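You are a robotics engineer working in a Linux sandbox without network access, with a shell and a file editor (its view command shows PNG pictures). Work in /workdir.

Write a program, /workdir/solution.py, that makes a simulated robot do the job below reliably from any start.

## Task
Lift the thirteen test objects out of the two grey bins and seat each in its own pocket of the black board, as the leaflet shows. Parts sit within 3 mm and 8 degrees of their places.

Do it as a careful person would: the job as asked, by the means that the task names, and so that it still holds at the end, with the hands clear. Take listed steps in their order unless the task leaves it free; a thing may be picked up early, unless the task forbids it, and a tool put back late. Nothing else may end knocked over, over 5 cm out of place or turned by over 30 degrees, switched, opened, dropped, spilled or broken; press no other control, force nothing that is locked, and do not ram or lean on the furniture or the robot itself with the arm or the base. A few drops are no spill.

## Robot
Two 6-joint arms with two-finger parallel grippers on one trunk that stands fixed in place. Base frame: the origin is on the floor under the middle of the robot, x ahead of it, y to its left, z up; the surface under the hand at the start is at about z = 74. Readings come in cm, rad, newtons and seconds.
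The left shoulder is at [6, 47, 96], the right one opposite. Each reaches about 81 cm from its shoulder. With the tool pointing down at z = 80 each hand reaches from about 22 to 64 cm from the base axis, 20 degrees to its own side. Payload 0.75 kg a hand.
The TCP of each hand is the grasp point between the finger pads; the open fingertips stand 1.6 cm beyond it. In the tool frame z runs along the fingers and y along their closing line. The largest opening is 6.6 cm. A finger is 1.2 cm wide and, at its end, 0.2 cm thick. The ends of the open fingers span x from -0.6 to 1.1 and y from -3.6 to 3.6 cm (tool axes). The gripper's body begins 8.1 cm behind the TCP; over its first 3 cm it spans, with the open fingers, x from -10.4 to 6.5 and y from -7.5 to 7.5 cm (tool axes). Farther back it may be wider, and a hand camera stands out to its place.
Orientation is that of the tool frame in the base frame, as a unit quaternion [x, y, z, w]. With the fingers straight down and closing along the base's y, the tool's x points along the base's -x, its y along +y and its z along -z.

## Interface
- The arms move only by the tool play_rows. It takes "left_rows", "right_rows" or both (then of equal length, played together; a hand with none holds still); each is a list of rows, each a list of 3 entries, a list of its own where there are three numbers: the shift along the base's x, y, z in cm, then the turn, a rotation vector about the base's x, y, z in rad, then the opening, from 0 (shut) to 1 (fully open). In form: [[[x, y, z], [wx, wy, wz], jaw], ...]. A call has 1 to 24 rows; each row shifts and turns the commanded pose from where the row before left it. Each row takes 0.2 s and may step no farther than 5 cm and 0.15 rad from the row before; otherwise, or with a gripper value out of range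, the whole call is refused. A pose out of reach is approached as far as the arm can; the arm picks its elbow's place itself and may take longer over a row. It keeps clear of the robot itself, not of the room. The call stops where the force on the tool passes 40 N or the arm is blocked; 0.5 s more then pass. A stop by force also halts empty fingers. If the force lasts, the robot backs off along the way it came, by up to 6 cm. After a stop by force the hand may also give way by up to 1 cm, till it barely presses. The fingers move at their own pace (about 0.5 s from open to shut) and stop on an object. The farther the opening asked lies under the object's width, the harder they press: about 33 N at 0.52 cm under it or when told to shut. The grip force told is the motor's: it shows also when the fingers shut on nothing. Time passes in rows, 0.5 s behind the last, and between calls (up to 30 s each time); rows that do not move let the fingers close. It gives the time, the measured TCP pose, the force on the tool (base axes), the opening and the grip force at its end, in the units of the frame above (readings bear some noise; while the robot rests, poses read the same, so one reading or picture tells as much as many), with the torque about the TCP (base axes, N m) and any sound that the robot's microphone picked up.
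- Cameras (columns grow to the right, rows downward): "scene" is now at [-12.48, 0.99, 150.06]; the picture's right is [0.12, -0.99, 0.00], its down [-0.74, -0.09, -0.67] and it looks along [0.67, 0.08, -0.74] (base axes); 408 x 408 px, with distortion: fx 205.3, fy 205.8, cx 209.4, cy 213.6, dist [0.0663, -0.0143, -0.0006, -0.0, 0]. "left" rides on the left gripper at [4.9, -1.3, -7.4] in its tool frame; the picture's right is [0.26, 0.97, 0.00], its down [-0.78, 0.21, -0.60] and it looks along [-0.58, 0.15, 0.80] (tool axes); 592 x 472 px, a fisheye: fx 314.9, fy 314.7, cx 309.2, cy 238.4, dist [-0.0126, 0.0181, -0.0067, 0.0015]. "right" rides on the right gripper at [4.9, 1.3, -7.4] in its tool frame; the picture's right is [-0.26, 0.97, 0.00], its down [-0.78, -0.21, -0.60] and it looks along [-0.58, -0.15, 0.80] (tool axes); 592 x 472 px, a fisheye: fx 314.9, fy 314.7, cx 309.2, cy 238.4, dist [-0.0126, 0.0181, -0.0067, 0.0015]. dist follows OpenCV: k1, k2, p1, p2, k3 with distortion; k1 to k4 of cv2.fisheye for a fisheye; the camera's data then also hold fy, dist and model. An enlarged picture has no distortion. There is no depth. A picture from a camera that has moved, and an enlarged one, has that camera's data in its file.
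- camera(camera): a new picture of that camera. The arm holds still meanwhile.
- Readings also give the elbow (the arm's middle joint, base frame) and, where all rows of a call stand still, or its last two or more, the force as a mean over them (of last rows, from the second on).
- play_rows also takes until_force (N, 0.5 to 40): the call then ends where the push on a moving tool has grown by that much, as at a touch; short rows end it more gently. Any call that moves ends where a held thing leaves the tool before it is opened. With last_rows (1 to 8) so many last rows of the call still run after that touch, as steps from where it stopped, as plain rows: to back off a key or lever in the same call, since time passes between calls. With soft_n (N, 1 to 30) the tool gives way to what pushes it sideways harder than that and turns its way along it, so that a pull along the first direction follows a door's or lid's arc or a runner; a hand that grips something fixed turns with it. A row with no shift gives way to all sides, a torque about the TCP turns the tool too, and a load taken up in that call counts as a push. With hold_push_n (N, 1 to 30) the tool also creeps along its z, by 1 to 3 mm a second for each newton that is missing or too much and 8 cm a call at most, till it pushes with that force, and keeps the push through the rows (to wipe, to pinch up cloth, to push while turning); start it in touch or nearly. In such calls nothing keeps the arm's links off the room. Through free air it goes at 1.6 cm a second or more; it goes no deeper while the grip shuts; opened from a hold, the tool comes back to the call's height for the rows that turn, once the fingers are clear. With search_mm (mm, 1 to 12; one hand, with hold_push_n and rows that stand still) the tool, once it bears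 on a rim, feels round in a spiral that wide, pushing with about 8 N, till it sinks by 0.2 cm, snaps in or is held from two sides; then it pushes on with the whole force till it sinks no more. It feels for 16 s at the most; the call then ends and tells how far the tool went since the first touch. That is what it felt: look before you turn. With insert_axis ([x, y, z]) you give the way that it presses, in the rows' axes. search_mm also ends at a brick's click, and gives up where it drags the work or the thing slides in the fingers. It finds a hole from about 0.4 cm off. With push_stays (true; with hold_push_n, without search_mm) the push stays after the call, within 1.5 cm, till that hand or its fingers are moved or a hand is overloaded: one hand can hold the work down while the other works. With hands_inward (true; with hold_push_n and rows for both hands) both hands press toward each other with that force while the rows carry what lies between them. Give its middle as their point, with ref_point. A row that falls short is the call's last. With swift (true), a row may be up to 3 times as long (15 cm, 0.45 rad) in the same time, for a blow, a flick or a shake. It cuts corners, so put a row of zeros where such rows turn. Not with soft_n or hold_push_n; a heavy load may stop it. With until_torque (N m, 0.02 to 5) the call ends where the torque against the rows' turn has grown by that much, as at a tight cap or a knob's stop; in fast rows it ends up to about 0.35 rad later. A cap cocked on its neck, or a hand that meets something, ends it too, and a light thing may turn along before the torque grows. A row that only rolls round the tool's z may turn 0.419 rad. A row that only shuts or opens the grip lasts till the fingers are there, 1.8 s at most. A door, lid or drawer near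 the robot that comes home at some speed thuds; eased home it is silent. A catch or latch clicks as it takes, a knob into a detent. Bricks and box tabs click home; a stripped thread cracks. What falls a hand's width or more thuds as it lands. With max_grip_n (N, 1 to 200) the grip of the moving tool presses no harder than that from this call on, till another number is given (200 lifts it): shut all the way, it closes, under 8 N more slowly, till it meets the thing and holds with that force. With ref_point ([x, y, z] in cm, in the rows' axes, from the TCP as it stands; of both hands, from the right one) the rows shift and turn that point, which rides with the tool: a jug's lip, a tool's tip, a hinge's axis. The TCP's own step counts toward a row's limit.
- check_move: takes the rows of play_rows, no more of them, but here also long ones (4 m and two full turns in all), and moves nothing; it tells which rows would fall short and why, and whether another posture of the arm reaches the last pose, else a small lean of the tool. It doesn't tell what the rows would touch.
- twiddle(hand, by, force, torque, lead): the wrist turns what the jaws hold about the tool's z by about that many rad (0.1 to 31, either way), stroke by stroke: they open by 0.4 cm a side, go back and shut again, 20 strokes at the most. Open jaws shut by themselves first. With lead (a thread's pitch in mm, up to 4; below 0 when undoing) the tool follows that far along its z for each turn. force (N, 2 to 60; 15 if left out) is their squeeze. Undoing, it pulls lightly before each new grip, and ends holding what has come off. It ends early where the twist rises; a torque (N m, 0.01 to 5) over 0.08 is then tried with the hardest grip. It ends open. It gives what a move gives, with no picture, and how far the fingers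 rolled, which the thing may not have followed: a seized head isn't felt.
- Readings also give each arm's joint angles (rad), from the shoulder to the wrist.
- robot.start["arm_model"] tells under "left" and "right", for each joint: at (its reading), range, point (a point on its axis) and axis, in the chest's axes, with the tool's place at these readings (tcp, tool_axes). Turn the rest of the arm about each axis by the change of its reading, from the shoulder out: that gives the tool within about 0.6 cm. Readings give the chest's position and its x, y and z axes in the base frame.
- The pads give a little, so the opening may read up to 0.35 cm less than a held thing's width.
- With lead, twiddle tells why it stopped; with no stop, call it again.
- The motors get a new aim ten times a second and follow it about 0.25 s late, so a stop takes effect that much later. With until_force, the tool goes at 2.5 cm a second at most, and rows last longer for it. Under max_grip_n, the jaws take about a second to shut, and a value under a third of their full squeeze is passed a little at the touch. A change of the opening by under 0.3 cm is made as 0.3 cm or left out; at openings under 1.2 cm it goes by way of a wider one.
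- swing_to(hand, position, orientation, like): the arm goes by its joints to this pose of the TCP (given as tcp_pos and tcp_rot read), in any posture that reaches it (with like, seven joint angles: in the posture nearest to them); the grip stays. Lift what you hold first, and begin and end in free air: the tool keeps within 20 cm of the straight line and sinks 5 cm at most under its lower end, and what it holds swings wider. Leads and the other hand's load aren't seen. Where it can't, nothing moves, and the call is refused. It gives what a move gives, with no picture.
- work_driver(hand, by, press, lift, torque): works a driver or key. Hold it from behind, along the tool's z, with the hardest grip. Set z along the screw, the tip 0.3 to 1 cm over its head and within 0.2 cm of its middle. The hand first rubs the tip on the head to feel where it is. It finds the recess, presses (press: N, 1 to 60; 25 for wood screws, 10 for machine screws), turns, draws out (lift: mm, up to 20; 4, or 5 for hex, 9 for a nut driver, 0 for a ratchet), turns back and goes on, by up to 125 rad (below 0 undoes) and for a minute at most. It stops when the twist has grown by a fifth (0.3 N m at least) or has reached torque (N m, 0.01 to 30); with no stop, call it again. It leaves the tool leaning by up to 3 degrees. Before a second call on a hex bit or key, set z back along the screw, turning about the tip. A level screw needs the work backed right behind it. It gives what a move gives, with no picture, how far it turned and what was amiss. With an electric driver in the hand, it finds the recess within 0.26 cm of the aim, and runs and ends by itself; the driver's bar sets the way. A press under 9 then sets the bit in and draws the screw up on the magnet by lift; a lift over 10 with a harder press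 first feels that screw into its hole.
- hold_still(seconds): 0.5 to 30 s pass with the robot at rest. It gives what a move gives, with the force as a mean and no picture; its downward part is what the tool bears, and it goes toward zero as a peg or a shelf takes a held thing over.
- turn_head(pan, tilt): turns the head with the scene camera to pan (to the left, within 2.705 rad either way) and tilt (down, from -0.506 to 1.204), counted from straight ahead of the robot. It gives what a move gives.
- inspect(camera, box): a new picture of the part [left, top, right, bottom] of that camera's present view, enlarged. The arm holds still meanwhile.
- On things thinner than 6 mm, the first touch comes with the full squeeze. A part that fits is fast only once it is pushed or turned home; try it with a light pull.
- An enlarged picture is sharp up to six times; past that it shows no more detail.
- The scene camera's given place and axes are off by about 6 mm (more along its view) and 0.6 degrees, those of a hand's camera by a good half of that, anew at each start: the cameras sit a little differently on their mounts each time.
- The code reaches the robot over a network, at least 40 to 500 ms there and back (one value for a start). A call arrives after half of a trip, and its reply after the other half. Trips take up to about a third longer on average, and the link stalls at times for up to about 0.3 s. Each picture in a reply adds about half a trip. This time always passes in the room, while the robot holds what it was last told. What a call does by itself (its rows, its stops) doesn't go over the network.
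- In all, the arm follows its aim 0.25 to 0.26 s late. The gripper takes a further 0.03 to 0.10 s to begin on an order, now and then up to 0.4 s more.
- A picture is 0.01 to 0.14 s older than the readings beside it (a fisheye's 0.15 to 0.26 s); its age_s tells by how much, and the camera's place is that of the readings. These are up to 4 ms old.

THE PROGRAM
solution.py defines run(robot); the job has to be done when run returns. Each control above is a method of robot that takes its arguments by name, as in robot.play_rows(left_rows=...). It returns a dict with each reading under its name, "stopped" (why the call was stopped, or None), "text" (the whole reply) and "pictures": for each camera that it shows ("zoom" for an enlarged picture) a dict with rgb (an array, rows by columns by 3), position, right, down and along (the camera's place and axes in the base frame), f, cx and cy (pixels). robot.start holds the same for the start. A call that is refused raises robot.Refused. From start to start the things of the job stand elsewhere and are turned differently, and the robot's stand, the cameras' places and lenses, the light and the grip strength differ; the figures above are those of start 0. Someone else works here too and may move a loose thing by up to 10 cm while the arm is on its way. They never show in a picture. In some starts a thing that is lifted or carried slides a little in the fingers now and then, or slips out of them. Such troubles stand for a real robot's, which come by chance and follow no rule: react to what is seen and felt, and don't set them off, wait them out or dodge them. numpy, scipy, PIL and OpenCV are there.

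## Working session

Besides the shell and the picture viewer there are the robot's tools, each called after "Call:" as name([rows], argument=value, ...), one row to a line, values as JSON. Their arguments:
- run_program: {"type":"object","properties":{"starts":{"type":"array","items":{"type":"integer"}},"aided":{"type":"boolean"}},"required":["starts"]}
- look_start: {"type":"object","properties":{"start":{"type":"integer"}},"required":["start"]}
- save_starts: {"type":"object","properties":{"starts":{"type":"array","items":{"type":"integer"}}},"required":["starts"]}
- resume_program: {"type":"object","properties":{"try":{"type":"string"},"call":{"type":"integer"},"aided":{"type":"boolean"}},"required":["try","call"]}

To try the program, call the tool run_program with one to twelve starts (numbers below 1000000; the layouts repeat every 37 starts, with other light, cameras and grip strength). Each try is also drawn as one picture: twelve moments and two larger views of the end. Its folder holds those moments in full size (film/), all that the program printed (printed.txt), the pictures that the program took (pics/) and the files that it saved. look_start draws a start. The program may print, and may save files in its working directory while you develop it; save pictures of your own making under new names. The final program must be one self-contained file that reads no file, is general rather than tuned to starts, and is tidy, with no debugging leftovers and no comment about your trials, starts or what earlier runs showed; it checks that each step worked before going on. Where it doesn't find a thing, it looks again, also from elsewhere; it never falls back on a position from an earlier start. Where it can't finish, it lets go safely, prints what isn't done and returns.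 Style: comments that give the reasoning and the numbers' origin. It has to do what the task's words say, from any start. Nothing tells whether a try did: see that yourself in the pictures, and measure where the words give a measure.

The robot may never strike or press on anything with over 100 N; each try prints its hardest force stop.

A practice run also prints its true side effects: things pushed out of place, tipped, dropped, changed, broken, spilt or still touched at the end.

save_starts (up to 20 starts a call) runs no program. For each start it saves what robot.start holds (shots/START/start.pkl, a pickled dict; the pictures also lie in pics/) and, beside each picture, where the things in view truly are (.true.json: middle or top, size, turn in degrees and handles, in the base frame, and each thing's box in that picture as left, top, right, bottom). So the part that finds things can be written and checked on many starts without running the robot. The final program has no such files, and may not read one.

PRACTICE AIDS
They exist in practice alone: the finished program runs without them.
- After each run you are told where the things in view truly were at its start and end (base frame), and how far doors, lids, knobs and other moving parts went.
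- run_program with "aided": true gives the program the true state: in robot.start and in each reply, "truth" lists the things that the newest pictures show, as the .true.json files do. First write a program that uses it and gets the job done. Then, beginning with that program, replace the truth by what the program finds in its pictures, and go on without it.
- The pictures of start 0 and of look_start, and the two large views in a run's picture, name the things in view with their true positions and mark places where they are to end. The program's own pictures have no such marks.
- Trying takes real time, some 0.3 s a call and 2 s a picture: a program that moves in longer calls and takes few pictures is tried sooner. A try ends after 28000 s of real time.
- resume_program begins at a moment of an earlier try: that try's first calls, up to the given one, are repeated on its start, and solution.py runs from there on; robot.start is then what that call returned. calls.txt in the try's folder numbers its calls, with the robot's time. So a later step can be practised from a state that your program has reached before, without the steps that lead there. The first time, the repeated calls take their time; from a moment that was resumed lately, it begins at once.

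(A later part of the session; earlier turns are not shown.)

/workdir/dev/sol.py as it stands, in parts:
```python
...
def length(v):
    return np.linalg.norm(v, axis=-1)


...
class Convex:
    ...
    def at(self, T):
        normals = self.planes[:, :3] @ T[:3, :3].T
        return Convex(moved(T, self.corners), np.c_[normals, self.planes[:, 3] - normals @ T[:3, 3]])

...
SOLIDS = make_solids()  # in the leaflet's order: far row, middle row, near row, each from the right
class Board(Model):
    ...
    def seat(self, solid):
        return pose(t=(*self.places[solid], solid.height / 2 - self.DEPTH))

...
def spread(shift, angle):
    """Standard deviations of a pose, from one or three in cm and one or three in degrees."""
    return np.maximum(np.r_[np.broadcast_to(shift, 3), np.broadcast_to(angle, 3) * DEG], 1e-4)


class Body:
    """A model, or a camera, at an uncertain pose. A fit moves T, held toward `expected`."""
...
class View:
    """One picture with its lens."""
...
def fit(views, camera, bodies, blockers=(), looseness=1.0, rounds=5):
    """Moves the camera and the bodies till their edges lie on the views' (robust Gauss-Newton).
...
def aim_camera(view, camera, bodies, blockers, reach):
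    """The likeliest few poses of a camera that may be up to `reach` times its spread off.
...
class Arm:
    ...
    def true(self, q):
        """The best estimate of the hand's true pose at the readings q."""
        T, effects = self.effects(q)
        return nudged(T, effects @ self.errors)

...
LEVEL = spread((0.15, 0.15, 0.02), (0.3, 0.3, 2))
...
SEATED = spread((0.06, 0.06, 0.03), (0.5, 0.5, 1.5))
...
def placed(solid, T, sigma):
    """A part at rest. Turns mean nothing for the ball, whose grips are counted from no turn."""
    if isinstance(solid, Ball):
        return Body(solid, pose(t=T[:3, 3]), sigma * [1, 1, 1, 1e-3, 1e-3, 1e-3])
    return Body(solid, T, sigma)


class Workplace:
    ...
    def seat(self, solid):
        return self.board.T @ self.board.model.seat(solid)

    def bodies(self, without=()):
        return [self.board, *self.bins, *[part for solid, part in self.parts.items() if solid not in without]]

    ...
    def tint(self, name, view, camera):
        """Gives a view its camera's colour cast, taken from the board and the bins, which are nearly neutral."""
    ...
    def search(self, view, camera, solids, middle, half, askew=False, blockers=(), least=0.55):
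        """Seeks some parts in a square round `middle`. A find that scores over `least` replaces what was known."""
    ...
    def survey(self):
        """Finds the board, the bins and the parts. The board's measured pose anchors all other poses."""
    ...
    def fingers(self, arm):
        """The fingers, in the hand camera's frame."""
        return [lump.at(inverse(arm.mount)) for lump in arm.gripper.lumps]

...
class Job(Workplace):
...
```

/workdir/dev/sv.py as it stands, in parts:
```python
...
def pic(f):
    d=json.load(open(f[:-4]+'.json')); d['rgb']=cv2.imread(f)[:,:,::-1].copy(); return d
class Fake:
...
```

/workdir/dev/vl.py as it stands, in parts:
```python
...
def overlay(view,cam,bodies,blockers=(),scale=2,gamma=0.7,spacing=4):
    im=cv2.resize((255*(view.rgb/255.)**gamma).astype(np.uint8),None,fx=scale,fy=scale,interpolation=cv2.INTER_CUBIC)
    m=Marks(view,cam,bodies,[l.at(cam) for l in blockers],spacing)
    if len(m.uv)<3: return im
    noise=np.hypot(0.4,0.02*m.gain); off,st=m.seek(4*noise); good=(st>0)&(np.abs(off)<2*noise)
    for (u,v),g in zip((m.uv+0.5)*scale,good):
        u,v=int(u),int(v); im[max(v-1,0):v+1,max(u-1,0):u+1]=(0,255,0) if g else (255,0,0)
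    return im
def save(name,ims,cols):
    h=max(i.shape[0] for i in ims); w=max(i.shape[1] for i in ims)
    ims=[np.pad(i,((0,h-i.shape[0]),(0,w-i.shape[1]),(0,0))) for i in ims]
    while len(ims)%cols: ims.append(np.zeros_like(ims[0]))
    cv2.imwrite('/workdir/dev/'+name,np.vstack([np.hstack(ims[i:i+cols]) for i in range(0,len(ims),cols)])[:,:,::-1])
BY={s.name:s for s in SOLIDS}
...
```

```bash
cd /workdir/dev; cat > hs.py <<'E'
from sv import *
import sol
run='041_start3725'
j=Job(Fake(run)); j.survey()
cyl=BY['steel cylinder']; true=j.parts[cyl].T.copy(); print('survey',true[:3,3])
for s in SOLIDS:
    if s is not cyl: j.parts[s]=placed(s,j.seat(s),SEATED); j.seated.add(s)
arm=j.arms[0]; ims=[]
for n,w in (('516',3.5),('520',3.5),('522',6.6),('527',3.5)):
    view=View(pic(f'/workdir/runs/{run}/pics/{n}_left.png')); arm.gripper.width=w
    j.parts[cyl]=placed(cyl,true,LEVEL); bl=j.fingers(arm); bodies=j.bodies()
    best=None
    for T in aim_camera(view,Body(None,view.given,spread(0.8,2.0)),bodies,bl,3.5):
        cam=Body(None,T,spread(0.8,2.0))
        for b in bodies: b.T=b.expected
        sc=fit([view],cam,bodies,bl,0.7)
        if best is None or sc>best[0]: best=(sc,cam.T,j.parts[cyl].support)
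    for b in bodies: b.T=b.expected
    sc,cam,sup=best; j.tint('left',view,cam); j.last_seen[cyl]=true[:3,3]
    log=[]; orig=sol.find_part
    def fp(*a):
        out=orig(*a); log.extend(out); return out
    sol.find_part=fp
    ok=j.search(view,cam,[cyl],true[:3,3],12,blockers=[l.at(cam) for l in bl],least=0.7); sol.find_part=orig
    print(n,f'fit {sc:.2f} sup {sup:.2f} found',ok,[(round(float(b.score),2),round(float(b.support),2),(b.T[:3,3]-true[:3,3]).round(1).tolist(),round(float(b.T[2,2]),1)) for b in sorted(log,key=lambda b:-b.score)[:3]],'best true',max([(round(float(b.score),2),round(float(b.support),2)) for b in log if length(b.T[:3,3]-true[:3,3])<0.5],default=None))
    ims.append(overlay(view,cam,j.bodies(),bl,scale=1,gamma=1))
save('a.png',ims,2)
E
python hs.py
```

```text
survey [46.949 34.685 76.804]
516 fit 0.72 sup 0.73 found True [(0.77, 0.81, [-1.7, -2.9, -0.0], 1.0), (0.73, 0.73, [0.0, 0.0, 0.0], 1.0), (0.73, 0.73, [0.0, 0.0, 0.0], 1.0)] best true (0.73, 0.73)
520 fit 0.71 sup 0.58 found False [(0.67, 0.67, [0.1, 0.1, -0.0], 1.0), (0.55, 0.55, [0.1, 0.1, -0.0], 1.0), (0.49, 0.55, [0.2, 0.1, -0.0], 1.0)] best true (0.67, 0.67)
522 fit 0.72 sup 0.67 found False [(0.68, 0.7, [-0.0, 0.1, -0.0], 1.0), (0.68, 0.7, [-0.0, 0.1, -0.0], 1.0), (0.67, 0.68, [-0.0, 0.1, -0.0], 1.0)] best true (0.68, 0.7)
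527 fit 0.73 sup 0.78 found True [(0.81, 0.81, [-0.1, 0.0, 0.0], 1.0), (0.79, 0.79, [-0.2, 0.0, 0.0], 1.0), (0.79, 0.79, [-0.1, 0.0, 0.0], 1.0)] best true (0.81, 0.81)
```

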